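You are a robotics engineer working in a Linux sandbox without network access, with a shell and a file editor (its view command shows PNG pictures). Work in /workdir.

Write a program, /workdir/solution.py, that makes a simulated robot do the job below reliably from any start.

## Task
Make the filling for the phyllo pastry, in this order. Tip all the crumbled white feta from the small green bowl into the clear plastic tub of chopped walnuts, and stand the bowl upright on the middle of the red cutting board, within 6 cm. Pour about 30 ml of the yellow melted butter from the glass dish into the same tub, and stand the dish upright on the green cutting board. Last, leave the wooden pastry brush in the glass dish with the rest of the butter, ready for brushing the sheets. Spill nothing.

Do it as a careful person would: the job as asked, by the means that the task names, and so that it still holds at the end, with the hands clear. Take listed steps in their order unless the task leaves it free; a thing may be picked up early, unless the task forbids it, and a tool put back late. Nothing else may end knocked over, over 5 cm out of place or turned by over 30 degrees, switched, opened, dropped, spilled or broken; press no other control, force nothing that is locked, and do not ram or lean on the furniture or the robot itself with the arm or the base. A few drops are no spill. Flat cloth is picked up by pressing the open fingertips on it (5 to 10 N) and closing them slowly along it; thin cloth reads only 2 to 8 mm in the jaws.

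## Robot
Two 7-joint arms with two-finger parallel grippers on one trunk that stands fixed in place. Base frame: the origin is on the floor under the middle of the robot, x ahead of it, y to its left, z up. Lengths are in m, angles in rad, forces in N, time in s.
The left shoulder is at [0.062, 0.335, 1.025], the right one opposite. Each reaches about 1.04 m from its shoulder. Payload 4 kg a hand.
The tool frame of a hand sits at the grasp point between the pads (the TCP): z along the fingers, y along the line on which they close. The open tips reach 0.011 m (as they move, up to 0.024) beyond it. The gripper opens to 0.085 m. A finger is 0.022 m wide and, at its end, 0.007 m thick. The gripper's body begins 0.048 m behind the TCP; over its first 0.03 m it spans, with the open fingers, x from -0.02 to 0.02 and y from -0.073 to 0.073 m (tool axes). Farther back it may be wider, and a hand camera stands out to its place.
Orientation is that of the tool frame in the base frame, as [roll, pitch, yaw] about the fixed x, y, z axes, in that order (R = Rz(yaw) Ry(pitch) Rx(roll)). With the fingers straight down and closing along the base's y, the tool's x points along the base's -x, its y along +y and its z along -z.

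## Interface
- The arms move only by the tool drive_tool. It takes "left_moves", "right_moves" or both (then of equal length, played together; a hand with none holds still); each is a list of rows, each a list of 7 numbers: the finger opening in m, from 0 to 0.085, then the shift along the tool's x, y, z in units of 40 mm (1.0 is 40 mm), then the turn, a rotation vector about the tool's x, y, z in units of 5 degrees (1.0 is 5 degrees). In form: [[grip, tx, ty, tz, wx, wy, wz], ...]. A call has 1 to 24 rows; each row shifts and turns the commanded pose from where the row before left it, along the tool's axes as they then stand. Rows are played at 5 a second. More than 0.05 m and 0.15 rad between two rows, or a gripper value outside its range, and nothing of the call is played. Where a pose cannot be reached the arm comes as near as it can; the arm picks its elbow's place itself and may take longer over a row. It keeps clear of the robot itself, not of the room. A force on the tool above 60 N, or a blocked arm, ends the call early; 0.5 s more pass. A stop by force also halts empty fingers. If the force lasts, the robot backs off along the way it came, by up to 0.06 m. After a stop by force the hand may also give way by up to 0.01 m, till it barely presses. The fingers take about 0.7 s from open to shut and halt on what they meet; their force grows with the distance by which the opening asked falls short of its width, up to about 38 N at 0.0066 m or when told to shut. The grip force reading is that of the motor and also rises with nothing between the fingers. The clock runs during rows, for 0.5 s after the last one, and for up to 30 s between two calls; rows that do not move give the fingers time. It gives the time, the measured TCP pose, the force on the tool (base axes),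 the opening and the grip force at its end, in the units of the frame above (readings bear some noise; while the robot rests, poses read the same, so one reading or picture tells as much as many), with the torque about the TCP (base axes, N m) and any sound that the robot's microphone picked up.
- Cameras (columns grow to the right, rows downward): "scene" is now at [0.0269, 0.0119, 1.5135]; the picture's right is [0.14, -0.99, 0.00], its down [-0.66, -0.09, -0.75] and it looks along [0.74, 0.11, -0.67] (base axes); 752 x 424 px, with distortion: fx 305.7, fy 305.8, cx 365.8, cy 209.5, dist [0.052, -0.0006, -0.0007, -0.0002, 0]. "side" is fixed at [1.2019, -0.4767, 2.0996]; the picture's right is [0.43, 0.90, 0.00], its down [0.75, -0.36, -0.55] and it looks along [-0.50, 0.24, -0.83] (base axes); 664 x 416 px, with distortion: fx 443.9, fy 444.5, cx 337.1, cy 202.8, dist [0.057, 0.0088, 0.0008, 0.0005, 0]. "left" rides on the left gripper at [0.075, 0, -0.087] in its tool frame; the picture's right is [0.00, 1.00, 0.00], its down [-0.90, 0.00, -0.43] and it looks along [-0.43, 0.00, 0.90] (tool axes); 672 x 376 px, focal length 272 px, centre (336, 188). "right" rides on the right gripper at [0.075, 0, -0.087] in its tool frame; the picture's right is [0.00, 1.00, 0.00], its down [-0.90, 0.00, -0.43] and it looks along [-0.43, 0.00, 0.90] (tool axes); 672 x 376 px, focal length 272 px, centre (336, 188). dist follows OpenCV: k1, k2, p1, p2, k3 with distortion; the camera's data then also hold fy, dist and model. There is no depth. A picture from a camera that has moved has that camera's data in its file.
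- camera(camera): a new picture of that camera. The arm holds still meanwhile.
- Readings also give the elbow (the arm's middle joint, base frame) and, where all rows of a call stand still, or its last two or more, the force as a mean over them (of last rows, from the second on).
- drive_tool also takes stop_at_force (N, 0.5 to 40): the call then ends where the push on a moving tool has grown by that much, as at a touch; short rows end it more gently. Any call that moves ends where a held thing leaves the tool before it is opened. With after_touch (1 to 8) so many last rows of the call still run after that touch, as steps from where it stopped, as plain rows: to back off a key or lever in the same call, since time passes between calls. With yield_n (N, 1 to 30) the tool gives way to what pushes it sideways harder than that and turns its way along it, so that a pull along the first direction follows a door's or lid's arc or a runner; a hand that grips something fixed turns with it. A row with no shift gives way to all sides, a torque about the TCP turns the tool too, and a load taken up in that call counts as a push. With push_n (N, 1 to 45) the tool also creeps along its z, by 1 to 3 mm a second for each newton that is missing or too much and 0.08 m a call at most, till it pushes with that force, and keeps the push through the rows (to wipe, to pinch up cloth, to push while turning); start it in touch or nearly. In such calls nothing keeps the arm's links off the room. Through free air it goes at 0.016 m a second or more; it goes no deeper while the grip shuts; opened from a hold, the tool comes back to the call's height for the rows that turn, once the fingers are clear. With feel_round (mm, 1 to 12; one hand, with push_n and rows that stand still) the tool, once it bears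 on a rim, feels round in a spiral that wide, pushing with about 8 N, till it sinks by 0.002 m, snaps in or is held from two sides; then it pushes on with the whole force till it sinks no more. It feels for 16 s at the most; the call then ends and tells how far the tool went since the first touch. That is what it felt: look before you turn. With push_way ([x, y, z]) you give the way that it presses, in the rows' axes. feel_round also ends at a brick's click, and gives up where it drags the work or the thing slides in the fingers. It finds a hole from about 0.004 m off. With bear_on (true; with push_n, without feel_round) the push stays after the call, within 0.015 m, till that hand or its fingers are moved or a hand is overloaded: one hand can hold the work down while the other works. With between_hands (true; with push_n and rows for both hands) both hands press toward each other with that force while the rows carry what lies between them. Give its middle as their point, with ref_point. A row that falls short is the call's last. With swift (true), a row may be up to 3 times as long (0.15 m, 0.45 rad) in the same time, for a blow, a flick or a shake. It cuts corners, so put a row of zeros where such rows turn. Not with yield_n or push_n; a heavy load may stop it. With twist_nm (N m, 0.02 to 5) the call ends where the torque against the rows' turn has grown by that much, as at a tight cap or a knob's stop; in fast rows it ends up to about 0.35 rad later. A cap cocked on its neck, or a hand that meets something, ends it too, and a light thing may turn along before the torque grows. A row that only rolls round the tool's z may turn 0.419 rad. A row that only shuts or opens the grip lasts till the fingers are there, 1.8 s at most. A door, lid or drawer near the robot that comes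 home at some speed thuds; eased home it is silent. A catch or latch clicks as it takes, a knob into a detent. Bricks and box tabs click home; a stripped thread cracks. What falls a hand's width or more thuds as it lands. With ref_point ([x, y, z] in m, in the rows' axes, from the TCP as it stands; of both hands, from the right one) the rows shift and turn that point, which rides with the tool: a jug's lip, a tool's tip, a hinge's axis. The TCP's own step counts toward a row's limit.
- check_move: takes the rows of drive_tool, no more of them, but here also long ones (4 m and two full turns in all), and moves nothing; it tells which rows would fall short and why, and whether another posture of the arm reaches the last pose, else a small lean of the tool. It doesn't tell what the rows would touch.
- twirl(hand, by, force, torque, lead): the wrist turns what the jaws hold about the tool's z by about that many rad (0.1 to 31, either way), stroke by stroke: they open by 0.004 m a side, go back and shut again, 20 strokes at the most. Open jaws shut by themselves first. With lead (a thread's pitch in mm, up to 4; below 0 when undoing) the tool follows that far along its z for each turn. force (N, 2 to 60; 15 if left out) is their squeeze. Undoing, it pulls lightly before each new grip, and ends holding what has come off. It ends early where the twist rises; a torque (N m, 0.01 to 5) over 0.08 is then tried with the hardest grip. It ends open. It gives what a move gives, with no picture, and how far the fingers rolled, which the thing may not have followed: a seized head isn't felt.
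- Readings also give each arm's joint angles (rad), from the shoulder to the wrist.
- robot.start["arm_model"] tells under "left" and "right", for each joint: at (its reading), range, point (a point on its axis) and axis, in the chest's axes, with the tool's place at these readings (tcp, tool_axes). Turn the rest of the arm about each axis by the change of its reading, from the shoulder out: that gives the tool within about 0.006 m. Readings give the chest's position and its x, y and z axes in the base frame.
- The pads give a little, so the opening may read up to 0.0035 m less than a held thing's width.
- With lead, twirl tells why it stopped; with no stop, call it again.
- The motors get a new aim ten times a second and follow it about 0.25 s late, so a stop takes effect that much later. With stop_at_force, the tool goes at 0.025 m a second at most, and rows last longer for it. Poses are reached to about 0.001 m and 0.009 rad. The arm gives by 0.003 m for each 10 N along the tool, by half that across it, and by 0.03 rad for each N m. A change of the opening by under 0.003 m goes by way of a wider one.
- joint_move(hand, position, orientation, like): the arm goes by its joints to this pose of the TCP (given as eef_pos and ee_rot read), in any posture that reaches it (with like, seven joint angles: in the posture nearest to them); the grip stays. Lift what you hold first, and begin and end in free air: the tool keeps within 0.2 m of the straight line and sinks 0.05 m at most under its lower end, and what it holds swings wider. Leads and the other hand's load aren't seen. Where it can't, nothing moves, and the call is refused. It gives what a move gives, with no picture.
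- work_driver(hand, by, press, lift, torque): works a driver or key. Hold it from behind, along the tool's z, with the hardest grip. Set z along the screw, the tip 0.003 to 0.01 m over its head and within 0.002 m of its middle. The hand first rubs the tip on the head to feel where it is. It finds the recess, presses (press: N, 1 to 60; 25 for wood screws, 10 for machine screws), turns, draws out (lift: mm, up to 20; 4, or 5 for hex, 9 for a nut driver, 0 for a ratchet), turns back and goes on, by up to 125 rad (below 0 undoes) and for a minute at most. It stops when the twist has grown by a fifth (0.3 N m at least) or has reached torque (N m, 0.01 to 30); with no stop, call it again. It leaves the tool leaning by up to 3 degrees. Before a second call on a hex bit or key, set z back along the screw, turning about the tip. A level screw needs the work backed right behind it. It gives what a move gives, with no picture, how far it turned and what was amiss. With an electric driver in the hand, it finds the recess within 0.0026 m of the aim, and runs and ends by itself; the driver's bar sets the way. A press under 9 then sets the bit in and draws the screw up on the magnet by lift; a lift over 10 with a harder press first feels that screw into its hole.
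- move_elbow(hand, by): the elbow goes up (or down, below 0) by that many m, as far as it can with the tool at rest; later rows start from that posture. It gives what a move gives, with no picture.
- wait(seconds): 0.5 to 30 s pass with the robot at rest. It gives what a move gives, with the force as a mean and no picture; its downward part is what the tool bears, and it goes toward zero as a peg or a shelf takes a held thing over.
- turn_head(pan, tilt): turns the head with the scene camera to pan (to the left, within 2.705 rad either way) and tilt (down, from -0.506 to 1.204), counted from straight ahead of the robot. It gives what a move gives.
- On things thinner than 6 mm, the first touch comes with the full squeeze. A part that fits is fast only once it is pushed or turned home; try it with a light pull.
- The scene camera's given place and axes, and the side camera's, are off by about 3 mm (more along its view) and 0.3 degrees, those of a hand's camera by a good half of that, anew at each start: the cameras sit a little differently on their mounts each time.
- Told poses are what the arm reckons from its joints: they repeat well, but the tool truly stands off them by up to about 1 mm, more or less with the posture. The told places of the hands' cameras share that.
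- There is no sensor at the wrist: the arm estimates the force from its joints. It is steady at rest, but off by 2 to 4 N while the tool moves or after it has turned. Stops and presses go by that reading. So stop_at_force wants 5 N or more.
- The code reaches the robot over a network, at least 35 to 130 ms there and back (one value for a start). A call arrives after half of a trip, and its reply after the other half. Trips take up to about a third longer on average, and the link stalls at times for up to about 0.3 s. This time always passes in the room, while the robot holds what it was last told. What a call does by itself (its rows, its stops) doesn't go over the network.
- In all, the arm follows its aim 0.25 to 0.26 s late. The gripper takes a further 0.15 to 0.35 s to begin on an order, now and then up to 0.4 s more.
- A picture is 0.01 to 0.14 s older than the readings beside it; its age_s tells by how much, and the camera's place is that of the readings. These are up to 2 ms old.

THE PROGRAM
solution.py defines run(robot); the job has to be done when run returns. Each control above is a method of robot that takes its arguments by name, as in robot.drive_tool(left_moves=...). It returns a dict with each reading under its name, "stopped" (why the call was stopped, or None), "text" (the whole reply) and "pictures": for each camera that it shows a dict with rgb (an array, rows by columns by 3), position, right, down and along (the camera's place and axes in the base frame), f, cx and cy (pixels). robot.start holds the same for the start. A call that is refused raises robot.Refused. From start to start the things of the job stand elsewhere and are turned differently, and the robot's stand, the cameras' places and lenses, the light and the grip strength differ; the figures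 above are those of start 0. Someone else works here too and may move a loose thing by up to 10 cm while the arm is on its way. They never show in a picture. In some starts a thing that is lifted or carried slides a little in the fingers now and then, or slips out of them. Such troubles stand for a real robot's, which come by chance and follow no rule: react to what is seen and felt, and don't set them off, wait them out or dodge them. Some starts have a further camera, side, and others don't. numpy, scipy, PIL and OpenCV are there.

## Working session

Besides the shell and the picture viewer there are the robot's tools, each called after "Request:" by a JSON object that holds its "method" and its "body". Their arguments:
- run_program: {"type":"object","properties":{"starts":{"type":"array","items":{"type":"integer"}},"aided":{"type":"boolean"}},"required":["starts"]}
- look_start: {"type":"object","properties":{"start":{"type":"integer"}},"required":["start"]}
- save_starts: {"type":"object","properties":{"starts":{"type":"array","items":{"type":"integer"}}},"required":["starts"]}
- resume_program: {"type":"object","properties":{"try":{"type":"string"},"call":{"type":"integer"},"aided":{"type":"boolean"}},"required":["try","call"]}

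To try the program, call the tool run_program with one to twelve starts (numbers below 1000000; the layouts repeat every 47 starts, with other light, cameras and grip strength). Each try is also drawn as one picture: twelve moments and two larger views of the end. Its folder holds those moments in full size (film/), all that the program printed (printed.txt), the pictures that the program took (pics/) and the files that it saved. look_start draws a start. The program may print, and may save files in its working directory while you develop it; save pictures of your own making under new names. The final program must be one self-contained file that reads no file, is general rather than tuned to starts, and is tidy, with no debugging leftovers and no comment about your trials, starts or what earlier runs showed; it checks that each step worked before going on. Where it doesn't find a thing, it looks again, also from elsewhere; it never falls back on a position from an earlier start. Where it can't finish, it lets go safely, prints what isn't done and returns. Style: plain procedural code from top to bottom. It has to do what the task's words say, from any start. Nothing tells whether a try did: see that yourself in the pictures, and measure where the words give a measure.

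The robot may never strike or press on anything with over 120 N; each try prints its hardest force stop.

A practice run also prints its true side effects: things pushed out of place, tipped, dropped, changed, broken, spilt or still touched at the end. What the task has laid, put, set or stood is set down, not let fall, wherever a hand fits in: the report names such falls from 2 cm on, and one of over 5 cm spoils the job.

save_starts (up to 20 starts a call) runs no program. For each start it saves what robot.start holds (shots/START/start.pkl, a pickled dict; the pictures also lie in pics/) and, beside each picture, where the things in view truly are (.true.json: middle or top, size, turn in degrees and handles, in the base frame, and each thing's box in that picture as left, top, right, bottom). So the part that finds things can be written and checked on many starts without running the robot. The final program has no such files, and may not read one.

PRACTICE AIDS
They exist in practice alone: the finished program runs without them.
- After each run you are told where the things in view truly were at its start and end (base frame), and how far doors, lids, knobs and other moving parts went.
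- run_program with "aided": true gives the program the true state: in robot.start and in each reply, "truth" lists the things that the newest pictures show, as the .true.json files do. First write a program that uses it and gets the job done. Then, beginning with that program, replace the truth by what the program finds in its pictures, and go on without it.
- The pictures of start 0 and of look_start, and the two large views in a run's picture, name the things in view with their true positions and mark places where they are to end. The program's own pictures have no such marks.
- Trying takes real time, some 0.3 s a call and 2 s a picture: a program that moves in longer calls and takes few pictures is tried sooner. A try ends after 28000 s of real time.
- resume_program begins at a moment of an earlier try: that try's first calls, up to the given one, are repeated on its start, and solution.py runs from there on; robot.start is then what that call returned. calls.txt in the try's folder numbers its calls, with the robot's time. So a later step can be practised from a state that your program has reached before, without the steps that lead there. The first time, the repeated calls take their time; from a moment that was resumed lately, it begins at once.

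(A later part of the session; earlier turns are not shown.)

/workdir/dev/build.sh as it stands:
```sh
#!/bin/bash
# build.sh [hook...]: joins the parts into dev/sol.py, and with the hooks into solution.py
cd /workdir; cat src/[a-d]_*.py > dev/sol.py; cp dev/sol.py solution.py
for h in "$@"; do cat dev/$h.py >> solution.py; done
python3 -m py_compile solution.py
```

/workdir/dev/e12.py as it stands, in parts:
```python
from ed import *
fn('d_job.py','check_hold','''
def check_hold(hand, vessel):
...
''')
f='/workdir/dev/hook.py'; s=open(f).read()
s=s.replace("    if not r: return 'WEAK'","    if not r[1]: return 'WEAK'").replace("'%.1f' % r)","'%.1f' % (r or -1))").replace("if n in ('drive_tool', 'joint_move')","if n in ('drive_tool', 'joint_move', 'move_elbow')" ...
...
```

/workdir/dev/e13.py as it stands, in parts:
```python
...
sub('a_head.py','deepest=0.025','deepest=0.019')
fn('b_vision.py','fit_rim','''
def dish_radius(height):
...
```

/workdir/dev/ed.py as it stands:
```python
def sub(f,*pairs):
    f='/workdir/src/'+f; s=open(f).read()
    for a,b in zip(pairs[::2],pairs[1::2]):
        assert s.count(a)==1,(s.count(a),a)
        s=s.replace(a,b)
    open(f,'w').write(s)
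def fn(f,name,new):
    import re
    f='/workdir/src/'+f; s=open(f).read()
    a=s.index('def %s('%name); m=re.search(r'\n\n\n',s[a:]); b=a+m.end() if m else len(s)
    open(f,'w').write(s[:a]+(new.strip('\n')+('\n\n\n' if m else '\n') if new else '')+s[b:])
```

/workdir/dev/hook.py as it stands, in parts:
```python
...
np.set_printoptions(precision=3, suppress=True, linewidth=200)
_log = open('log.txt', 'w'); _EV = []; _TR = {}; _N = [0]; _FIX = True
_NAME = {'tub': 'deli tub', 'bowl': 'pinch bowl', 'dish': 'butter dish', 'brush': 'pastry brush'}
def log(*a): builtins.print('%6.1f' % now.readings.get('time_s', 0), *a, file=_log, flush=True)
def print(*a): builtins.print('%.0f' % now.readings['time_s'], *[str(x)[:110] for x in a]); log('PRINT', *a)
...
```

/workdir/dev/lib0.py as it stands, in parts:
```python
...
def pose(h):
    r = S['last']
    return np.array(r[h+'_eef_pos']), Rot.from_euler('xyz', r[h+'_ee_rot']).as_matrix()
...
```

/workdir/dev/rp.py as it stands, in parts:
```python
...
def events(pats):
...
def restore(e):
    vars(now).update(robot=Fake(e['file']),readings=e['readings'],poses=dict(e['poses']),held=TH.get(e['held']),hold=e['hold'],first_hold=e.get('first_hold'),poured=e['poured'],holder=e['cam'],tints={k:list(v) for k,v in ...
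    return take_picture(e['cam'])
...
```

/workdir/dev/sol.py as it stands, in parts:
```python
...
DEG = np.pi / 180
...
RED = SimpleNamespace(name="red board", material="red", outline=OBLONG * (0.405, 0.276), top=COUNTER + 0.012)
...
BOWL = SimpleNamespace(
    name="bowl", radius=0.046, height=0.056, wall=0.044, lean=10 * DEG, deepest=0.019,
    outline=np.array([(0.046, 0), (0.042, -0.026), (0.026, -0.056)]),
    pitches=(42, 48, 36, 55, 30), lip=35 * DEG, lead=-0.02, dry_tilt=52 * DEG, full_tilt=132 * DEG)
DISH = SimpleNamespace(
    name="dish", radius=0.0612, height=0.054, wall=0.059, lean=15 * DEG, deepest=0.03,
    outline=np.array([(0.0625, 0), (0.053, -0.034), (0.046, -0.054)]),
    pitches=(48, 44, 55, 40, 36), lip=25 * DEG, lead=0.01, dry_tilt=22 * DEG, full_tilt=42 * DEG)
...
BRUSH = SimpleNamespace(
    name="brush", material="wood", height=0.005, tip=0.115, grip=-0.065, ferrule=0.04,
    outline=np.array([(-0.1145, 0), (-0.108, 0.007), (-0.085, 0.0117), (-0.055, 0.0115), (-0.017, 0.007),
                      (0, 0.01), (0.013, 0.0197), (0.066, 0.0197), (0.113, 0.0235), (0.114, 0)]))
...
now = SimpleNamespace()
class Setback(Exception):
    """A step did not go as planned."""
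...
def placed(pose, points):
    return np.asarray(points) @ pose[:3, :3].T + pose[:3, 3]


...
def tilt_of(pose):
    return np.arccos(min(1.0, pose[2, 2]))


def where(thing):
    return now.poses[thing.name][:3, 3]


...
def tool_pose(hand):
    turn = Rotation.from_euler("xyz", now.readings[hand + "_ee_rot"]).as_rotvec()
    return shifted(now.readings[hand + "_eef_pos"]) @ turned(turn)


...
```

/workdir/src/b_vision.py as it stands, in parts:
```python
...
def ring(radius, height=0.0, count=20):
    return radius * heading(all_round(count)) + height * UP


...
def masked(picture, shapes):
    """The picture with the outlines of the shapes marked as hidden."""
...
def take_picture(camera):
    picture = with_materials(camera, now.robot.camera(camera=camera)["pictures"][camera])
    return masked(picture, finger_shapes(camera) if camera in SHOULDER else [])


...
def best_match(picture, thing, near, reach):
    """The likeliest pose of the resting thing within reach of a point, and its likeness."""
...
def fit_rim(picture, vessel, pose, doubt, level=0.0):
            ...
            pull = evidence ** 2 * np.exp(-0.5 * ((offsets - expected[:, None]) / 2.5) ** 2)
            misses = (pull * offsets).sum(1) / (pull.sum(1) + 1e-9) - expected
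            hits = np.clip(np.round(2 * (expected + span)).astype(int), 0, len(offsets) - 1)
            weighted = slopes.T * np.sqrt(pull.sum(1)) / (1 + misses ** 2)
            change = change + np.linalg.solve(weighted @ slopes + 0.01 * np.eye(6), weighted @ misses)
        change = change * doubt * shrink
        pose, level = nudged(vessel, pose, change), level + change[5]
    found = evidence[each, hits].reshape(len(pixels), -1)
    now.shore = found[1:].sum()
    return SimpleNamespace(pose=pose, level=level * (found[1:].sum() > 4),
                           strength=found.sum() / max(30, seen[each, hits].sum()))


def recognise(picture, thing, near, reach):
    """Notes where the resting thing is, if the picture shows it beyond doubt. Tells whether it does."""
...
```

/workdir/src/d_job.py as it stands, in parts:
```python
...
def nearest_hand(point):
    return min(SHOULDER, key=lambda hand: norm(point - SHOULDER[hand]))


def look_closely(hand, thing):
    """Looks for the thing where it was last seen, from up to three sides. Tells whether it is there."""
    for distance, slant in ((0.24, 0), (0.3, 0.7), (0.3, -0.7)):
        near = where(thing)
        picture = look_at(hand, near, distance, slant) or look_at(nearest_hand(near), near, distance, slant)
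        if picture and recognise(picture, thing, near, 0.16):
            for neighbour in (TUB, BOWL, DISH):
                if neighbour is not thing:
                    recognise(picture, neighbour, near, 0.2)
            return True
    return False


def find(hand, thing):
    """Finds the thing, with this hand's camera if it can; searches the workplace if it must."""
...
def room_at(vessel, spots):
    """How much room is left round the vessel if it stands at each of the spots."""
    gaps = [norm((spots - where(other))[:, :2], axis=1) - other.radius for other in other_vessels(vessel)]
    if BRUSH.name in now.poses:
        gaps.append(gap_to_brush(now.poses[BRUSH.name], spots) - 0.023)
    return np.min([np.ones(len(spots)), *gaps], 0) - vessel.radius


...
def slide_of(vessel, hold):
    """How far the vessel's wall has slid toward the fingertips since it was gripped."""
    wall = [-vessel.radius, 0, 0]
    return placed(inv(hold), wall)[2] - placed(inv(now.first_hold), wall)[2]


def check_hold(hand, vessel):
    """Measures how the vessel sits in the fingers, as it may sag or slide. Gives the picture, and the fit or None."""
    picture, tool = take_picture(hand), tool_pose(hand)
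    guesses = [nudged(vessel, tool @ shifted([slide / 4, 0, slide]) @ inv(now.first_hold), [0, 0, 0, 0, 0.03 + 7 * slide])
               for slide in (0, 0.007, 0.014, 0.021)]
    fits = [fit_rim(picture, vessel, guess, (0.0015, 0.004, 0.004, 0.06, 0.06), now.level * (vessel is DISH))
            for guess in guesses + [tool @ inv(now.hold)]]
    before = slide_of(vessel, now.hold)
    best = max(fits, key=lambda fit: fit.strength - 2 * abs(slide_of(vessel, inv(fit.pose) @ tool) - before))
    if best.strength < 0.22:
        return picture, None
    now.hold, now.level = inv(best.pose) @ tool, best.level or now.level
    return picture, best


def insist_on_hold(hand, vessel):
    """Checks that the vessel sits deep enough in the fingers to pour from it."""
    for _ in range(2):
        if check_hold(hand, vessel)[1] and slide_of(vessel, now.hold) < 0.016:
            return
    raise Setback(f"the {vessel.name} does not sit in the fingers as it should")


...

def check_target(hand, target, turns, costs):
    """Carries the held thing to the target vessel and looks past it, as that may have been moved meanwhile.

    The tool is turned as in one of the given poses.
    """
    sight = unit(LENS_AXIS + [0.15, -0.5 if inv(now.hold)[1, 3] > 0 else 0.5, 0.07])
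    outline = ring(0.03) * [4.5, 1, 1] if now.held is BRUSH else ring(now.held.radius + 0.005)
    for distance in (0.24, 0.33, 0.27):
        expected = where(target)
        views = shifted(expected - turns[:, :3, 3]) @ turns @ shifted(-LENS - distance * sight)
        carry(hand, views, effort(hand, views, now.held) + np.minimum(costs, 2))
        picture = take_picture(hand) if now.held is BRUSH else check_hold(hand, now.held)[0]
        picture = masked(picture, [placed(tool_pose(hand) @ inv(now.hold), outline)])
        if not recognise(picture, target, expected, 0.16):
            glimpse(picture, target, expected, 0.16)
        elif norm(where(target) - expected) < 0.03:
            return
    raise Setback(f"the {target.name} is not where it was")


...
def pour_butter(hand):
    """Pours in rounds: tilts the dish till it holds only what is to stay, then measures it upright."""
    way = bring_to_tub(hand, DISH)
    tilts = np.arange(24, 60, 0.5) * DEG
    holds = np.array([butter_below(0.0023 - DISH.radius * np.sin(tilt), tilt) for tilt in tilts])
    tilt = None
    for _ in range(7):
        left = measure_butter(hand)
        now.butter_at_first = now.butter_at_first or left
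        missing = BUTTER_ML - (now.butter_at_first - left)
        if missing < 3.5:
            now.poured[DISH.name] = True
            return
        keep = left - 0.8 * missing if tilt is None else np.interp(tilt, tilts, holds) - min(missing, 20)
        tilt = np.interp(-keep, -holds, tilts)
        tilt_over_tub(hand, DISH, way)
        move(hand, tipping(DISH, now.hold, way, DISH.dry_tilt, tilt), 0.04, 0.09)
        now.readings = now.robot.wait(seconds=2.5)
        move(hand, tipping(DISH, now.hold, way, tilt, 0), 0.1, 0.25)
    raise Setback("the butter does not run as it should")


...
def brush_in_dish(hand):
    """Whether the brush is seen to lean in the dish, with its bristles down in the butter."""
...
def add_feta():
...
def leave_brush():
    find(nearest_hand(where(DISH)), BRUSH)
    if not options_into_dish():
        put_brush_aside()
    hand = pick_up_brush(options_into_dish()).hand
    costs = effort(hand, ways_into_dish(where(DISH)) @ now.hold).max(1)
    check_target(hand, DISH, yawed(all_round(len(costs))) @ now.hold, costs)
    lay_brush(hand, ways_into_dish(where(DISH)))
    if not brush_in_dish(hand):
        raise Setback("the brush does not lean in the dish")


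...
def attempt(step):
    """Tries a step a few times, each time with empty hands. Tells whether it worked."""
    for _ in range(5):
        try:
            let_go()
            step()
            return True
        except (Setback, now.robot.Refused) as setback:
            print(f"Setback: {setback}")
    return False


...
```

```bash
cd /workdir/dev; cat > /tmp/e.py <<'EOF'
import sys; sys.path.insert(0,'/workdir/dev')
from ed import *
sub('b_vision.py','    now.shore = found[1:].sum()\n','')
sub('d_job.py','slide_of(vessel, now.hold) < 0.016','slide_of(vessel, now.hold) < 0.014',
'    tilt = None\n','    keep = None\n',
'keep = left - 0.8 * missing if tilt is None else np.interp(tilt, tilts, holds) - min(missing, 20)','keep = (keep or left) - 0.8 * missing',
'if missing < 3.5:','if missing < 3:',
'def check_target(','''def past_load(hand, picture):
    """The hand's picture with the held thing marked as hidden."""
    outline = ring(0.03) * [4.5, 1, 1] if now.held is BRUSH else ring(now.held.radius + 0.005)
    return masked(picture, [placed(tool_pose(hand) @ inv(now.hold), outline)])


def check_target(''','''    outline = ring(0.03) * [4.5, 1, 1] if now.held is BRUSH else ring(now.held.radius + 0.005)
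    for distance''','''    for distance''','''        picture = take_picture(hand) if now.held is BRUSH else check_hold(hand, now.held)[0]
        picture = masked(picture, [placed(tool_pose(hand) @ inv(now.hold), outline)])
''','''        picture = past_load(hand, take_picture(hand) if now.held is BRUSH else check_hold(hand, now.held)[0])
''','''    check_hold(hand, vessel)
    grip = goal @ now.hold
''','''    picture = past_load(hand, check_hold(hand, vessel)[0])
    if recognise(picture, BRUSH, goal[:3, 3], 0.16) and room_at(vessel, goal[None, :3, 3])[0] < -0.005:
        raise Setback(f"the brush lies where the {vessel.name} is to stand")
    grip = goal @ now.hold
''','''    find(nearest_hand(where(DISH)), BRUSH)
    if not options''','''    hand = nearest_hand(where(DISH))
    if BRUSH.name in now.poses and tilt_of(now.poses[BRUSH.name]) > 10 * DEG and brush_in_dish(hand):
        return
    find(hand, BRUSH)
    if norm((where(BOWL) - where(RED))[:2]) > 0.045:
        add_feta()
    if not options''','for _ in range(5):\n        try','for _ in range(6):\n        try')
EOF
python3 /tmp/e.py; sed -i 's/_FIX = True/_FIX = False/' hook.py; ./build.sh hook; cat > r11.py <<'EOF'
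from rp import *
E=list(events(sys.argv[1:]))
for e,n in zip(E,E[1:]):
    if e['f']=='check_hold' and n['f']=='recognise' and n['reach']==0.04 and not n['held']:
        p=past_load(e['cam'],restore(e)); pose,s=best_match(p,BRUSH,n['near'],0.16); T=e['poses']['brush']
        print('%s %s %.2f e%.0f'%(e['id'],e['held'],s,1000*norm(pose[:3,3]-T[:3,3])),end=' | ')
EOF
python3 r11.py '017*' '020*'; cat > sm.sh <<'EOF'
#!/bin/bash
cd /workdir; grep -H 'WRONG\|WEAK\|move_' runs/$1*/log.txt | sed 's/runs.0.._//; s/.log.txt//' | cut -c1-120
for s in runs/$1*; do echo ${s#*_} V $(grep measure_butter $s/log.txt | awk 'NR==1{a=$5; printf "%.0f: ", a} NR>1{printf "%.0f ", a-$5}') crumbs $(grep crumb_contrast $s/log.txt | awk '{print $5}') slide $(for v in bowl dish; do grep "check_hold $v" $s/log.txt | awk '{print $9}' | sort -n | tail -1; done) 'checks' $(grep -c ' check ' $s/log.txt) 'max' $(grep -o ' F [0-9]*' $s/log.txt | sort -k2 -n | tail -1); done
EOF
```

```text
17s0:18 bowl 0.01 e214 | 17s0:31 dish 0.05 e613 | 17s11:10 bowl 0.26 e77 | 17s11:20 dish 0.06 e443 | 17s2:14 bowl 0.68 e3 | 17s2:27 dish 0.00 e459 | 17s3:14 bowl 0.67 e5 | 17s3:27 dish 0.02 e374 | 17s34:14 bowl 0.44 e25 | 17s34:21 dish 0.01 e651 | 17s34:32 dish 0.04 e558 | 17s4:16 bowl 0.77 e1 | 17s4:29 dish 0.03 e350 | 17s5:15 bowl 0.01 e626 | 17s5:23 bowl 0.01 e517 | 17s5:31 bowl 0.02 e525 | 17s5:39 bowl 0.01 e627 | 17s6:14 bowl 0.48 e4 | 17s6:27 dish 0.06 e356 | 17s7:10 bowl 0.70 e5 | 17s7:22 dish 0.02 e478 | 17s9:14 bowl 0.24 e45 | 17s9:27 dish 0.04 e589 | 20s12:12 bowl 0.06 e304 | 20s12:27 dish 0.03 e565 | 20s13:16 bowl 0.06 e260 | 20s13:35 dish 0.02 e496 | 20s14:12 bowl 0.01 e164 | 20s14:28 dish 0.05 e539 | 20s16:12 bowl 0.28 e24 | 20s16:28 dish 0.02 e650 | 20s17:16 bowl 0.82 e3 | 20s17:36 dish 0.00 e450 | 20s18:12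 bowl 0.71 e1 | 20s18:28 dish 0.03 e360 | 20s19:12 bowl 0.25 e97 | 20s19:27 dish 0.04 e554 | 20s21:12 bowl 0.44 e15 | 20s21:28 dish 0.13 e396 | 20s22:12 bowl 0.70 e4 | 20s22:27 dish 0.03 e601 | 20s23:12 bowl 0.55 e2 | 20s23:30 dish 0.01 e407 | 20s24:12 bowl 0.63 e2 | 20s24:28 dish 0.02 e353 | 20s5:12 bowl 0.06 e271 | 20s5:28 dish 0.03 e539 | 
```

```bash
cd /workdir/dev; python3 -c "
from ed import *
sub('b_vision.py','sure = score > 0.35','sure = score > 0.42')"; ./build.sh hook
```

```text
(no output)
```

Request:
{"method": "run_program", "body": {"starts": [25,26,27,28,29,30,31,32,33,13,6,48], "aided": true}}

```text
start 25: the program ran to its end; ended at 268 s after 161 calls; force stops 0; side effects: none; picture: runs/023_start25/film.png
truly, at the start (base frame, m): pinch bowl middle [0.916, -0.124, 0.968], turned -166.0 degrees; deli tub middle [0.602, 0.054, 0.982], turned 90.0 degrees; red cutting board top [0.624, -0.239, 0.952], turned 82.0 degrees; butter dish middle [0.866, 0.038, 0.968], turned -92.0 degrees; green cutting board top [0.753, 0.415, 0.956], turned 90.0 degrees; pastry brush middle [0.601, -0.155, 0.957], turned -78.0 degrees; cutting board middle [0.624, -0.219, 0.946], turned 82.0 degrees
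truly, at the end (base frame, m): pinch bowl middle [0.625, -0.215, 0.98], turned 154.0 degrees; deli tub middle [0.602, 0.054, 0.982], turned 90.0 degrees; red cutting board top [0.624, -0.239, 0.952], turned 82.0 degrees; butter dish middle [0.755, 0.428, 0.984], turned -136.0 degrees; green cutting board top [0.753, 0.415, 0.956], turned 90.0 degrees; pastry brush middle [0.818, 0.428, 1.021], turned 179.0 degrees; plastic wrapper middle [0.662, 0.796, 0.951], its own corners [[0.768, 0.741, 0.945], [0.792, 0.851, 0.944], [0.552, 0.861, 0.94], [0.539, 0.726, 0.94]], 70% lying open
truly, parts that move: rear right hob knob turns from 0 (shut) to 240 (open) degrees: 0 at the start, 0 to 0 on the way, 0 at the end; rear left hob knob turns from 0 (shut) to 240 (open) degrees: 0 at the start, 0 to 0 on the way, 0 at the end; front left hob knob turns from 0 (shut) to 240 (open) degrees: 0 at the start, 0 to 0 on the way, 0 at the end; front right hob knob turns from 0 (shut) to 240 (open) degrees: 0 at the start, 0 to 0 on the way, 0 at the end
30 Setback: the fingers missed the handle of the brush

start 26: the program ran to its end; ended at 242 s after 148 calls; force stops 0; side effects: none; picture: runs/023_start26/film.png
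truly, at the start (base frame, m): pinch bowl middle [0.87, -0.288, 0.968], turned 171.0 degrees; deli tub middle [0.454, 0.168, 0.982], turned 121.0 degrees; red cutting board top [0.574, -0.189, 0.952], turned 82.0 degrees; butter dish middle [0.834, 0.081, 0.968], turned -161.0 degrees; green cutting board top [0.703, 0.465, 0.956], turned 90.0 degrees; pastry brush middle [0.582, -0.078, 0.957], turned 135.0 degrees; rear right hob knob middle [0.629, 0.233, 0.956], turned to 0.0 degrees (shut 0.0, open 240.0)
truly, at the end (base frame, m): pinch bowl middle [0.569, -0.168, 0.98], turned 142.0 degrees; deli tub middle [0.454, 0.168, 0.982], turned 121.0 degrees; red cutting board top [0.574, -0.189, 0.952], turned 82.0 degrees; butter dish middle [0.696, 0.471, 0.984], turned 162.0 degrees; green cutting board top [0.703, 0.465, 0.956], turned 90.0 degrees; pastry brush middle [0.751, 0.502, 1.021], turned -150.0 degrees; plastic wrapper middle [0.612, 0.845, 0.951], its own corners [[0.718, 0.791, 0.945], [0.743, 0.901, 0.944], [0.502, 0.911, 0.94], [0.49, 0.776, 0.94]], 70% lying open
truly, parts that move: rear right hob knob turns from 0 (shut) to 240 (open) degrees: 0 at the start, 0 to 0 on the way, 0 at the end; rear left hob knob turns from 0 (shut) to 240 (open) degrees: 0 at the start, 0 to 0 on the way, 0 at the end; front left hob knob turns from 0 (shut) to 240 (open) degrees: 0 at the start, 0 to 0 on the way, 0 at the end; front right hob knob turns from 0 (shut) to 240 (open) degrees: 0 at the start, 0 to 0 on the way, 0 at the end; kitchen scale tare button slides from 0 (shut) to 2 (open) mm: -0 at the start, -0 to -0 on the way, -0 at the end

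start 27: the program ran to its end; ended at 333 s after 208 calls; force stops 0; side effects: none; picture: runs/023_start27/film.png
truly, at the start (base frame, m): pinch bowl middle [0.96, -0.341, 0.968], turned -169.0 degrees; deli tub middle [0.602, 0.054, 0.982], turned 90.0 degrees; red cutting board top [0.624, -0.239, 0.952], turned 82.0 degrees; butter dish middle [0.988, -0.061, 0.968], turned -80.0 degrees; green cutting board top [0.753, 0.415, 0.956], turned 90.0 degrees; pastry brush middle [0.668, -0.123, 0.957], turned -147.0 degrees; rear right hob knob middle [0.679, 0.183, 0.956], turned to 0.0 degrees (shut 0.0, open 240.0); cutting board middle [0.753, 0.427, 0.95], turned 91.0 degrees
truly, at the end (base frame, m): pinch bowl middle [0.618, -0.217, 0.98], turned -177.0 degrees; deli tub middle [0.602, 0.054, 0.982], turned 90.0 degrees; red cutting board top [0.624, -0.239, 0.952], turned 82.0 degrees; butter dish middle [0.685, 0.313, 0.984], turned -56.0 degrees; green cutting board top [0.753, 0.415, 0.956], turned 90.0 degrees; pastry brush middle [0.748, 0.315, 1.021], turned -179.0 degrees; plastic wrapper middle [0.662, 0.795, 0.951], its own corners [[0.768, 0.741, 0.945], [0.793, 0.851, 0.944], [0.552, 0.861, 0.94], [0.54, 0.726, 0.94]], 70% lying open
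truly, parts that move: rear right hob knob turns from 0 (shut) to 240 (open) degrees: 0 at the start, 0 to 0 on the way, 0 at the end; rear left hob knob turns from 0 (shut) to 240 (open) degrees: 0 at the start, 0 to 0 on the way, 0 at the end; front left hob knob turns from 0 (shut) to 240 (open) degrees: 0 at the start, 0 to 0 on the way, 0 at the end; front right hob knob turns from 0 (shut) to 240 (open) degrees: 0 at the start, 0 to 0 on the way, 0 at the end; kitchen scale tare button slides from 0 (shut) to 2 (open) mm: -0 at the start, -0 to -0 on the way, -0 at the end
66 Setback: the bowl slipped out of the fingers
172 Setback: the dish slipped out of the fingers
295 Setback: the fingers missed the handle of the brush

start 28: the program ran to its end; ended at 237 s after 145 calls; force stops 0; side effects: none; picture: runs/023_start28/film.png
truly, at the start (base frame, m): pinch bowl middle [0.947, -0.172, 0.968], turned 132.0 degrees; deli tub middle [0.457, 0.178, 0.982], turned 31.0 degrees; red cutting board top [0.574, -0.189, 0.952], turned 82.0 degrees; butter dish middle [0.983, 0.085, 0.968], turned -12.0 degrees; green cutting board top [0.703, 0.465, 0.956], turned 90.0 degrees; pastry brush middle [0.58, -0.199, 0.957], turned 84.0 degrees; cutting board middle [0.574, -0.169, 0.946], turned 82.0 degrees; serving spoon middle [0.688, -0.484, 0.95], turned -17.0 degrees; rear right hob knob middle [0.629, 0.233, 0.956], turned to 0.0 degrees (shut 0.0, open 240.0)
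truly, at the end (base frame, m): pinch bowl middle [0.575, -0.166, 0.98], turned 100.0 degrees; deli tub middle [0.457, 0.178, 0.982], turned 31.0 degrees; red cutting board top [0.574, -0.189, 0.952], turned 82.0 degrees; butter dish middle [0.694, 0.479, 0.984], turned -48.0 degrees; green cutting board top [0.703, 0.465, 0.956], turned 90.0 degrees; pastry brush middle [0.749, 0.51, 1.021], turned -150.0 degrees; plastic wrapper middle [0.612, 0.845, 0.951], its own corners [[0.718, 0.791, 0.945], [0.743, 0.901, 0.944], [0.502, 0.911, 0.94], [0.49, 0.776, 0.94]], 70% lying open
truly, parts that move: rear right hob knob turns from 0 (shut) to 240 (open) degrees: 0 at the start, 0 to 0 on the way, 0 at the end; cutlery drawer slides from 0 (shut) to 320 (open) mm: 0 at the start, 0 to 0 on the way, 0 at the end; rear left hob knob turns from 0 (shut) to 240 (open) degrees: 0 at the start, 0 to 0 on the way, 0 at the end; front left hob knob turns from 0 (shut) to 240 (open) degrees: 0 at the start, 0 to 0 on the way, 0 at the end; front right hob knob turns from 0 (shut) to 240 (open) degrees: 0 at the start, 0 to 0 on the way, 0 at the end
28 Setback: the brush is not where it was

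start 29: the program ran to its end; ended at 252 s after 144 calls; force stops 0; side effects: none; picture: runs/023_start29/film.png
truly, at the start (base frame, m): pinch bowl middle [0.943, -0.301, 0.968], turned -120.0 degrees; deli tub middle [0.502, 0.153, 0.982], turned 177.0 degrees; red cutting board top [0.624, -0.289, 0.952], turned 82.0 degrees; butter dish middle [0.989, -0.04, 0.968], turned 153.0 degrees; green cutting board top [0.753, 0.365, 0.956], turned 90.0 degrees; pastry brush middle [0.609, -0.294, 0.957], turned 157.0 degrees; rear right hob knob middle [0.679, 0.133, 0.956], turned to 0.0 degrees (shut 0.0, open 240.0); cutting board middle [0.753, 0.377, 0.95], turned 91.0 degrees
truly, at the end (base frame, m): pinch bowl middle [0.614, -0.274, 0.98], turned -127.0 degrees; deli tub middle [0.502, 0.153, 0.982], turned 177.0 degrees; red cutting board top [0.624, -0.289, 0.952], turned 82.0 degrees; butter dish middle [0.715, 0.366, 0.984], turned -178.0 degrees; green cutting board top [0.753, 0.365, 0.956], turned 90.0 degrees; pastry brush middle [0.776, 0.35, 1.021], turned 164.0 degrees; plastic wrapper middle [0.662, 0.745, 0.951], its own corners [[0.768, 0.691, 0.945], [0.793, 0.801, 0.944], [0.552, 0.811, 0.94], [0.54, 0.676, 0.94]], 70% lying open
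truly, parts that move: rear right hob knob turns from 0 (shut) to 240 (open) degrees: 0 at the start, 0 to 0 on the way, 0 at the end; cutlery drawer slides from 0 (shut) to 320 (open) mm: 0 at the start, 0 to 0 on the way, 0 at the end; rear left hob knob turns from 0 (shut) to 240 (open) degrees: 0 at the start, 0 to 0 on the way, 0 at the end; front left hob knob turns from 0 (shut) to 240 (open) degrees: 0 at the start, 0 to 0 on the way, 0 at the end; front right hob knob turns from 0 (shut) to 240 (open) degrees: 0 at the start, 0 to 0 on the way, 0 at the end

start 30: the program ran to its end; ended at 238 s after 143 calls; force stops 0; side effects: none; picture: runs/023_start30/film.png
truly, at the start (base frame, m): pinch bowl middle [0.475, -0.891, 0.968], turned 105.0 degrees; deli tub middle [0.469, -0.247, 0.982], turned 62.0 degrees; red cutting board top [0.307, -0.575, 0.952], turned 37.0 degrees; butter dish middle [0.79, -0.695, 0.968], turned -141.0 degrees; green cutting board top [0.861, -0.204, 0.956], turned 45.0 degrees; pastry brush middle [0.371, -0.552, 0.957], turned 136.0 degrees; cutting board middle [0.321, -0.561, 0.946], turned 37.0 degrees
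truly, at the end (base frame, m): pinch bowl middle [0.323, -0.56, 0.98], turned 104.0 degrees; deli tub middle [0.469, -0.247, 0.982], turned 62.0 degrees; red cutting board top [0.307, -0.575, 0.952], turned 37.0 degrees; butter dish middle [0.873, -0.196, 0.984], turned -103.0 degrees; green cutting board top [0.861, -0.204, 0.956], turned 45.0 degrees; pastry brush middle [0.927, -0.165, 1.021], turned -150.0 degrees; cutting board middle [0.321, -0.561, 0.946], turned 37.0 degrees; serving spoon middle [0.179, -0.864, 0.95], turned -62.0 degrees; microwave door middle [-0.048, 0.663, 1.149], turned to 0.0 degrees (shut 0.0, open 100.0)
truly, parts that move: microwave door turns from 0 (shut) to 100 (open) degrees: 0 at the start, 0 to 0 on the way, 0 at the end; rear right hob knob turns from 0 (shut) to 240 (open) degrees: 0 at the start, 0 to 0 on the way, 0 at the end; rear left hob knob turns from 0 (shut) to 240 (open) degrees: 0 at the start, 0 to 0 on the way, 0 at the end; front left hob knob turns from 0 (shut) to 240 (open) degrees: 0 at the start, 0 to 0 on the way, 0 at the end; front right hob knob turns from 0 (shut) to 240 (open) degrees: 0 at the start, 0 to 0 on the way, 0 at the end; kitchen scale tare button slides from 0 (shut) to 2 (open) mm: -0 at the start, -0 to -0 on the way, -0 at the end

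start 31: the program ran to its end; ended at 218 s after 136 calls; force stops 0; side effects: none; picture: runs/023_start31/film.png
truly, at the start (base frame, m): pinch bowl middle [0.963, -0.277, 0.968], turned -34.0 degrees; deli tub middle [0.602, 0.104, 0.982], turned 90.0 degrees; red cutting board top [0.624, -0.189, 0.952], turned 82.0 degrees; butter dish middle [0.944, -0.002, 0.968], turned -171.0 degrees; green cutting board top [0.753, 0.465, 0.956], turned 90.0 degrees; pastry brush middle [0.612, -0.232, 0.957], turned -163.0 degrees
truly, at the end (base frame, m): pinch bowl middle [0.632, -0.18, 0.98], turned 26.0 degrees; deli tub middle [0.602, 0.104, 0.982], turned 90.0 degrees; red cutting board top [0.624, -0.189, 0.952], turned 82.0 degrees; butter dish middle [0.753, 0.476, 0.984], turned 168.0 degrees; green cutting board top [0.753, 0.465, 0.956], turned 90.0 degrees; pastry brush middle [0.816, 0.476, 1.021], turned 180.0 degrees
truly, parts that move: cutlery drawer slides from 0 (shut) to 320 (open) mm: 0 at the start, 0 to 0 on the way, 0 at the end; rear right hob knob turns from 0 (shut) to 240 (open) degrees: 0 at the start, 0 to 0 on the way, 0 at the end; rear left hob knob turns from 0 (shut) to 240 (open) degrees: 0 at the start, 0 to 0 on the way, 0 at the end; front left hob knob turns from 0 (shut) to 240 (open) degrees: 0 at the start, 0 to 0 on the way, 0 at the end; front right hob knob turns from 0 (shut) to 240 (open) degrees: 0 at the start, 0 to 0 on the way, 0 at the end; kitchen scale tare button slides from 0 (shut) to 2 (open) mm: -0 at the start, -0 to -0 on the way, -0 at the end

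start 32: the program ran to its end; ended at 241 s after 146 calls; force stops 0; side effects: none; picture: runs/023_start32/film.png
truly, at the start (base frame, m): pinch bowl middle [0.963, -0.329, 0.968], turned 149.0 degrees; deli tub middle [0.497, 0.106, 0.982], turned 66.0 degrees; red cutting board top [0.624, -0.239, 0.952], turned 82.0 degrees; butter dish middle [0.923, -0.094, 0.968], turned -18.0 degrees; green cutting board top [0.753, 0.415, 0.956], turned 90.0 degrees; pastry brush middle [0.662, -0.32, 0.957], turned -128.0 degrees; cutting board middle [0.624, -0.219, 0.946], turned 82.0 degrees
truly, at the end (base frame, m): pinch bowl middle [0.624, -0.229, 0.98], turned 109.0 degrees; deli tub middle [0.497, 0.106, 0.982], turned 66.0 degrees; red cutting board top [0.624, -0.239, 0.952], turned 82.0 degrees; butter dish middle [0.749, 0.422, 0.984], turned -40.0 degrees; green cutting board top [0.753, 0.415, 0.956], turned 90.0 degrees; pastry brush middle [0.812, 0.423, 1.021], turned -179.0 degrees; plastic wrapper middle [0.662, 0.796, 0.951], its own corners [[0.768, 0.741, 0.945], [0.792, 0.851, 0.944], [0.552, 0.861, 0.94], [0.539, 0.726, 0.94]], 70% lying open
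truly, parts that move: cutlery drawer slides from 0 (shut) to 320 (open) mm: 0 at the start, 0 to 0 on the way, 0 at the end; rear right hob knob turns from 0 (shut) to 240 (open) degrees: 0 at the start, 0 to 0 on the way, 0 at the end; rear left hob knob turns from 0 (shut) to 240 (open) degrees: 0 at the start, 0 to 0 on the way, 0 at the end; front left hob knob turns from 0 (shut) to 240 (open) degrees: 0 at the start, 0 to 0 on the way, 0 at the end; front right hob knob turns from 0 (shut) to 240 (open) degrees: 0 at the start, 0 to 0 on the way, 0 at the end; kitchen scale tare button slides from 0 (shut) to 2 (open) mm: -0 at the start, -0 to -0 on the way, -0 at the end

start 33: the program ran to its end; ended at 279 s after 162 calls; force stops 0; side effects: none; picture: runs/023_start33/film.png
truly, at the start (base frame, m): pinch bowl middle [0.838, -0.293, 0.968], turned 169.0 degrees; deli tub middle [0.552, 0.004, 0.982], turned 90.0 degrees; red cutting board top [0.574, -0.289, 0.952], turned 82.0 degrees; butter dish middle [0.918, -0.108, 0.968], turned 72.0 degrees; green cutting board top [0.703, 0.365, 0.956], turned 90.0 degrees; pastry brush middle [0.559, -0.305, 0.957], turned -52.0 degrees; cutting board middle [0.703, 0.377, 0.95], turned 91.0 degrees; rear right hob knob middle [0.629, 0.133, 0.956], turned to 0.0 degrees (shut 0.0, open 240.0); rear left hob knob middle [0.714, 0.134, 0.956], turned to 0.0 degrees (shut 0.0, open 240.0); cutting board middle [0.574, -0.269, 0.946], turned 82.0 degrees; front left hob knob middle [0.845, 0.134, 0.956], turned to 0.0 degrees (shut 0.0, open 240.0)
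truly, at the end (base frame, m): pinch bowl middle [0.566, -0.269, 0.98], turned 127.0 degrees; deli tub middle [0.552, 0.004, 0.982], turned 90.0 degrees; red cutting board top [0.574, -0.289, 0.952], turned 82.0 degrees; butter dish middle [0.695, 0.374, 0.984], turned 80.0 degrees; green cutting board top [0.703, 0.365, 0.956], turned 90.0 degrees; pastry brush middle [0.74, 0.33, 1.021], turned 135.0 degrees; plastic wrapper middle [0.612, 0.746, 0.951], its own corners [[0.718, 0.691, 0.945], [0.742, 0.801, 0.944], [0.502, 0.811, 0.94], [0.489, 0.676, 0.94]], 70% lying open; serving spoon middle [0.688, -0.584, 0.95], turned -17.0 degrees
truly, parts that move: rear right hob knob turns from 0 (shut) to 240 (open) degrees: 0 at the start, 0 to 0 on the way, 0 at the end; rear left hob knob turns from 0 (shut) to 240 (open) degrees: 0 at the start, 0 to 0 on the way, 0 at the end; front left hob knob turns from 0 (shut) to 240 (open) degrees: 0 at the start, 0 to 0 on the way, 0 at the end; cutlery drawer slides from 0 (shut) to 320 (open) mm: 0 at the start, 0 to 0 on the way, 0 at the end; front right hob knob turns from 0 (shut) to 240 (open) degrees: 0 at the start, 0 to 0 on the way, 0 at the end
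198 Setback: the brush is not where it was

start 13: the program ran to its end; ended at 225 s after 134 calls; force stops 0; side effects: none; picture: runs/023_start13/film.png
truly, at the start (base frame, m): pinch bowl middle [0.925, -0.193, 0.968], turned 45.0 degrees; deli tub middle [0.507, 0.084, 0.982], turned 67.0 degrees; red cutting board top [0.624, -0.289, 0.952], turned 82.0 degrees; butter dish middle [0.905, -0.024, 0.968], turned 115.0 degrees; green cutting board top [0.753, 0.365, 0.956], turned 90.0 degrees; pastry brush middle [0.615, -0.252, 0.957], turned 20.0 degrees; cutting board middle [0.624, -0.269, 0.946], turned 82.0 degrees
truly, at the end (base frame, m): pinch bowl middle [0.631, -0.268, 0.98], turned 17.0 degrees; deli tub middle [0.507, 0.084, 0.982], turned 67.0 degrees; red cutting board top [0.624, -0.289, 0.952], turned 82.0 degrees; butter dish middle [0.759, 0.379, 0.984], turned 122.0 degrees; green cutting board top [0.753, 0.365, 0.956], turned 90.0 degrees; pastry brush middle [0.82, 0.362, 1.021], turned 165.0 degrees; plastic wrapper middle [0.662, 0.745, 0.951], its own corners [[0.768, 0.691, 0.945], [0.793, 0.801, 0.944], [0.552, 0.811, 0.94], [0.54, 0.676, 0.94]], 70% lying open
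truly, parts that move: rear right hob knob turns from 0 (shut) to 240 (open) degrees: 0 at the start, 0 to 0 on the way, 0 at the end; cutlery drawer slides from 0 (shut) to 320 (open) mm: 0 at the start, 0 to 0 on the way, 0 at the end; rear left hob knob turns from 0 (shut) to 240 (open) degrees: 0 at the start, 0 to 0 on the way, 0 at the end; front left hob knob turns from 0 (shut) to 240 (open) degrees: 0 at the start, 0 to 0 on the way, 0 at the end; front right hob knob turns from 0 (shut) to 240 (open) degrees: 0 at the start, 0 to 0 on the way, 0 at the end

start 6: the program ran to its end; ended at 234 s after 145 calls; force stops 0; side effects: none; picture: runs/023_start6/film.png
truly, at the start (base frame, m): pinch bowl middle [0.883, -0.369, 0.968], turned 64.0 degrees; deli tub middle [0.502, 0.054, 0.982], turned 90.0 degrees; red cutting board top [0.524, -0.239, 0.952], turned 82.0 degrees; butter dish middle [0.881, 0.041, 0.968], turned 66.0 degrees; green cutting board top [0.653, 0.415, 0.956], turned 90.0 degrees; pastry brush middle [0.571, -0.269, 0.957], turned 120.0 degrees; rear right hob knob middle [0.579, 0.183, 0.956], turned to 0.0 degrees (shut 0.0, open 240.0); serving spoon middle [0.638, -0.534, 0.95], turned -17.0 degrees; rear left hob knob middle [0.664, 0.184, 0.956], turned to 0.0 degrees (shut 0.0, open 240.0)
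truly, at the end (base frame, m): pinch bowl middle [0.522, -0.225, 0.98], turned 17.0 degrees; deli tub middle [0.502, 0.054, 0.982], turned 90.0 degrees; red cutting board top [0.524, -0.239, 0.952], turned 82.0 degrees; butter dish middle [0.651, 0.421, 0.984], turned 58.0 degrees; green cutting board top [0.653, 0.415, 0.956], turned 90.0 degrees; pastry brush middle [0.705, 0.453, 1.021], turned -150.0 degrees; plastic wrapper middle [0.562, 0.795, 0.951], its own corners [[0.668, 0.741, 0.945], [0.693, 0.851, 0.944], [0.452, 0.861, 0.94], [0.44, 0.726, 0.94]], 70% lying open; serving spoon middle [0.638, -0.534, 0.95], turned -17.0 degrees
truly, parts that move: rear right hob knob turns from 0 (shut) to 240 (open) degrees: 0 at the start, 0 to 0 on the way, 0 at the end; rear left hob knob turns from 0 (shut) to 240 (open) degrees: 0 at the start, 0 to 0 on the way, 0 at the end; cutlery drawer slides from 0 (shut) to 320 (open) mm: 0 at the start, 0 to 0 on the way, 0 at the end; front left hob knob turns from 0 (shut) to 240 (open) degrees: 0 at the start, 0 to 0 on the way, 0 at the end; front right hob knob turns from 0 (shut) to 240 (open) degrees: 0 at the start, 0 to 0 on the way, 0 at the end; kitchen scale tare button slides from 0 (shut) to 2 (open) mm: -0 at the start, -0 to -0 on the way, -0 at the end

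start 48: the program ran to its end; ended at 311 s after 206 calls; force stops 0; side effects: none; picture: runs/023_start48/film.png
truly, at the start (base frame, m): pinch bowl middle [0.827, 0.472, 0.968], turned -119.0 degrees; deli tub middle [0.325, 0.467, 0.982], turned 71.0 degrees; red cutting board top [0.646, 0.307, 0.952], turned 127.0 degrees; butter dish middle [0.718, 0.658, 0.968], turned -13.0 degrees; green cutting board top [0.274, 0.861, 0.956], turned 135.0 degrees; pastry brush middle [0.69, 0.315, 0.957], turned 63.0 degrees; rear right hob knob middle [0.387, 0.645, 0.956], turned to 0.0 degrees (shut 0.0, open 240.0)
truly, at the end (base frame, m): pinch bowl middle [0.809, 0.513, 0.968], turned -135.0 degrees; deli tub middle [0.325, 0.467, 0.982], turned 71.0 degrees; red cutting board top [0.646, 0.307, 0.952], turned 127.0 degrees; butter dish middle [0.718, 0.658, 0.968], turned -13.0 degrees; green cutting board top [0.274, 0.861, 0.956], turned 135.0 degrees; pastry brush middle [0.518, 0.274, 0.957], turned 127.0 degrees; rear right hob knob middle [0.387, 0.645, 0.956], turned to 0.0 degrees (shut 0.0, open 240.0); rear left hob knob middle [0.445, 0.706, 0.956], turned to 0.0 degrees (shut 0.0, open 240.0); front left hob knob middle [0.538, 0.798, 0.956], turned to 0.0 degrees (shut 0.0, open 240.0); cutting board middle [0.266, 0.87, 0.95], turned 136.0 degrees; front right hob knob middle [0.596, 0.853, 0.956], turned to 0.0 degrees (shut 0.0, open 240.0)
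truly, parts that move: rear right hob knob turns from 0 (shut) to 240 (open) degrees: 0 at the start, 0 to 0 on the way, 0 at the end; rear left hob knob turns from 0 (shut) to 240 (open) degrees: 0 at the start, 0 to 0 on the way, 0 at the end; front left hob knob turns from 0 (shut) to 240 (open) degrees: 0 at the start, 0 to 0 on the way, 0 at the end; front right hob knob turns from 0 (shut) to 240 (open) degrees: 0 at the start, 0 to 0 on the way, 0 at the end; cutlery drawer slides from 0 (shut) to 320 (open) mm: 0 at the start, 0 to 0 on the way, 0 at the end
78 Setback: the arm cannot take the bowl where it has to go
114 Setback: the bowl slipped out of the fingers
147 Setback: the arm cannot take the bowl where it has to go
193 Setback: the arm cannot take the bowl where it has to go
239 Setback: the arm cannot take the bowl where it has to go
293 Setback: the arm cannot take the bowl where it has to go
311 Not done: tip the feta into the tub and stand the bowl on the red board.
311 Not done: pour the butter into the tub and stand the dish on the green board.
311 Not done: leave the brush in the dish.
```

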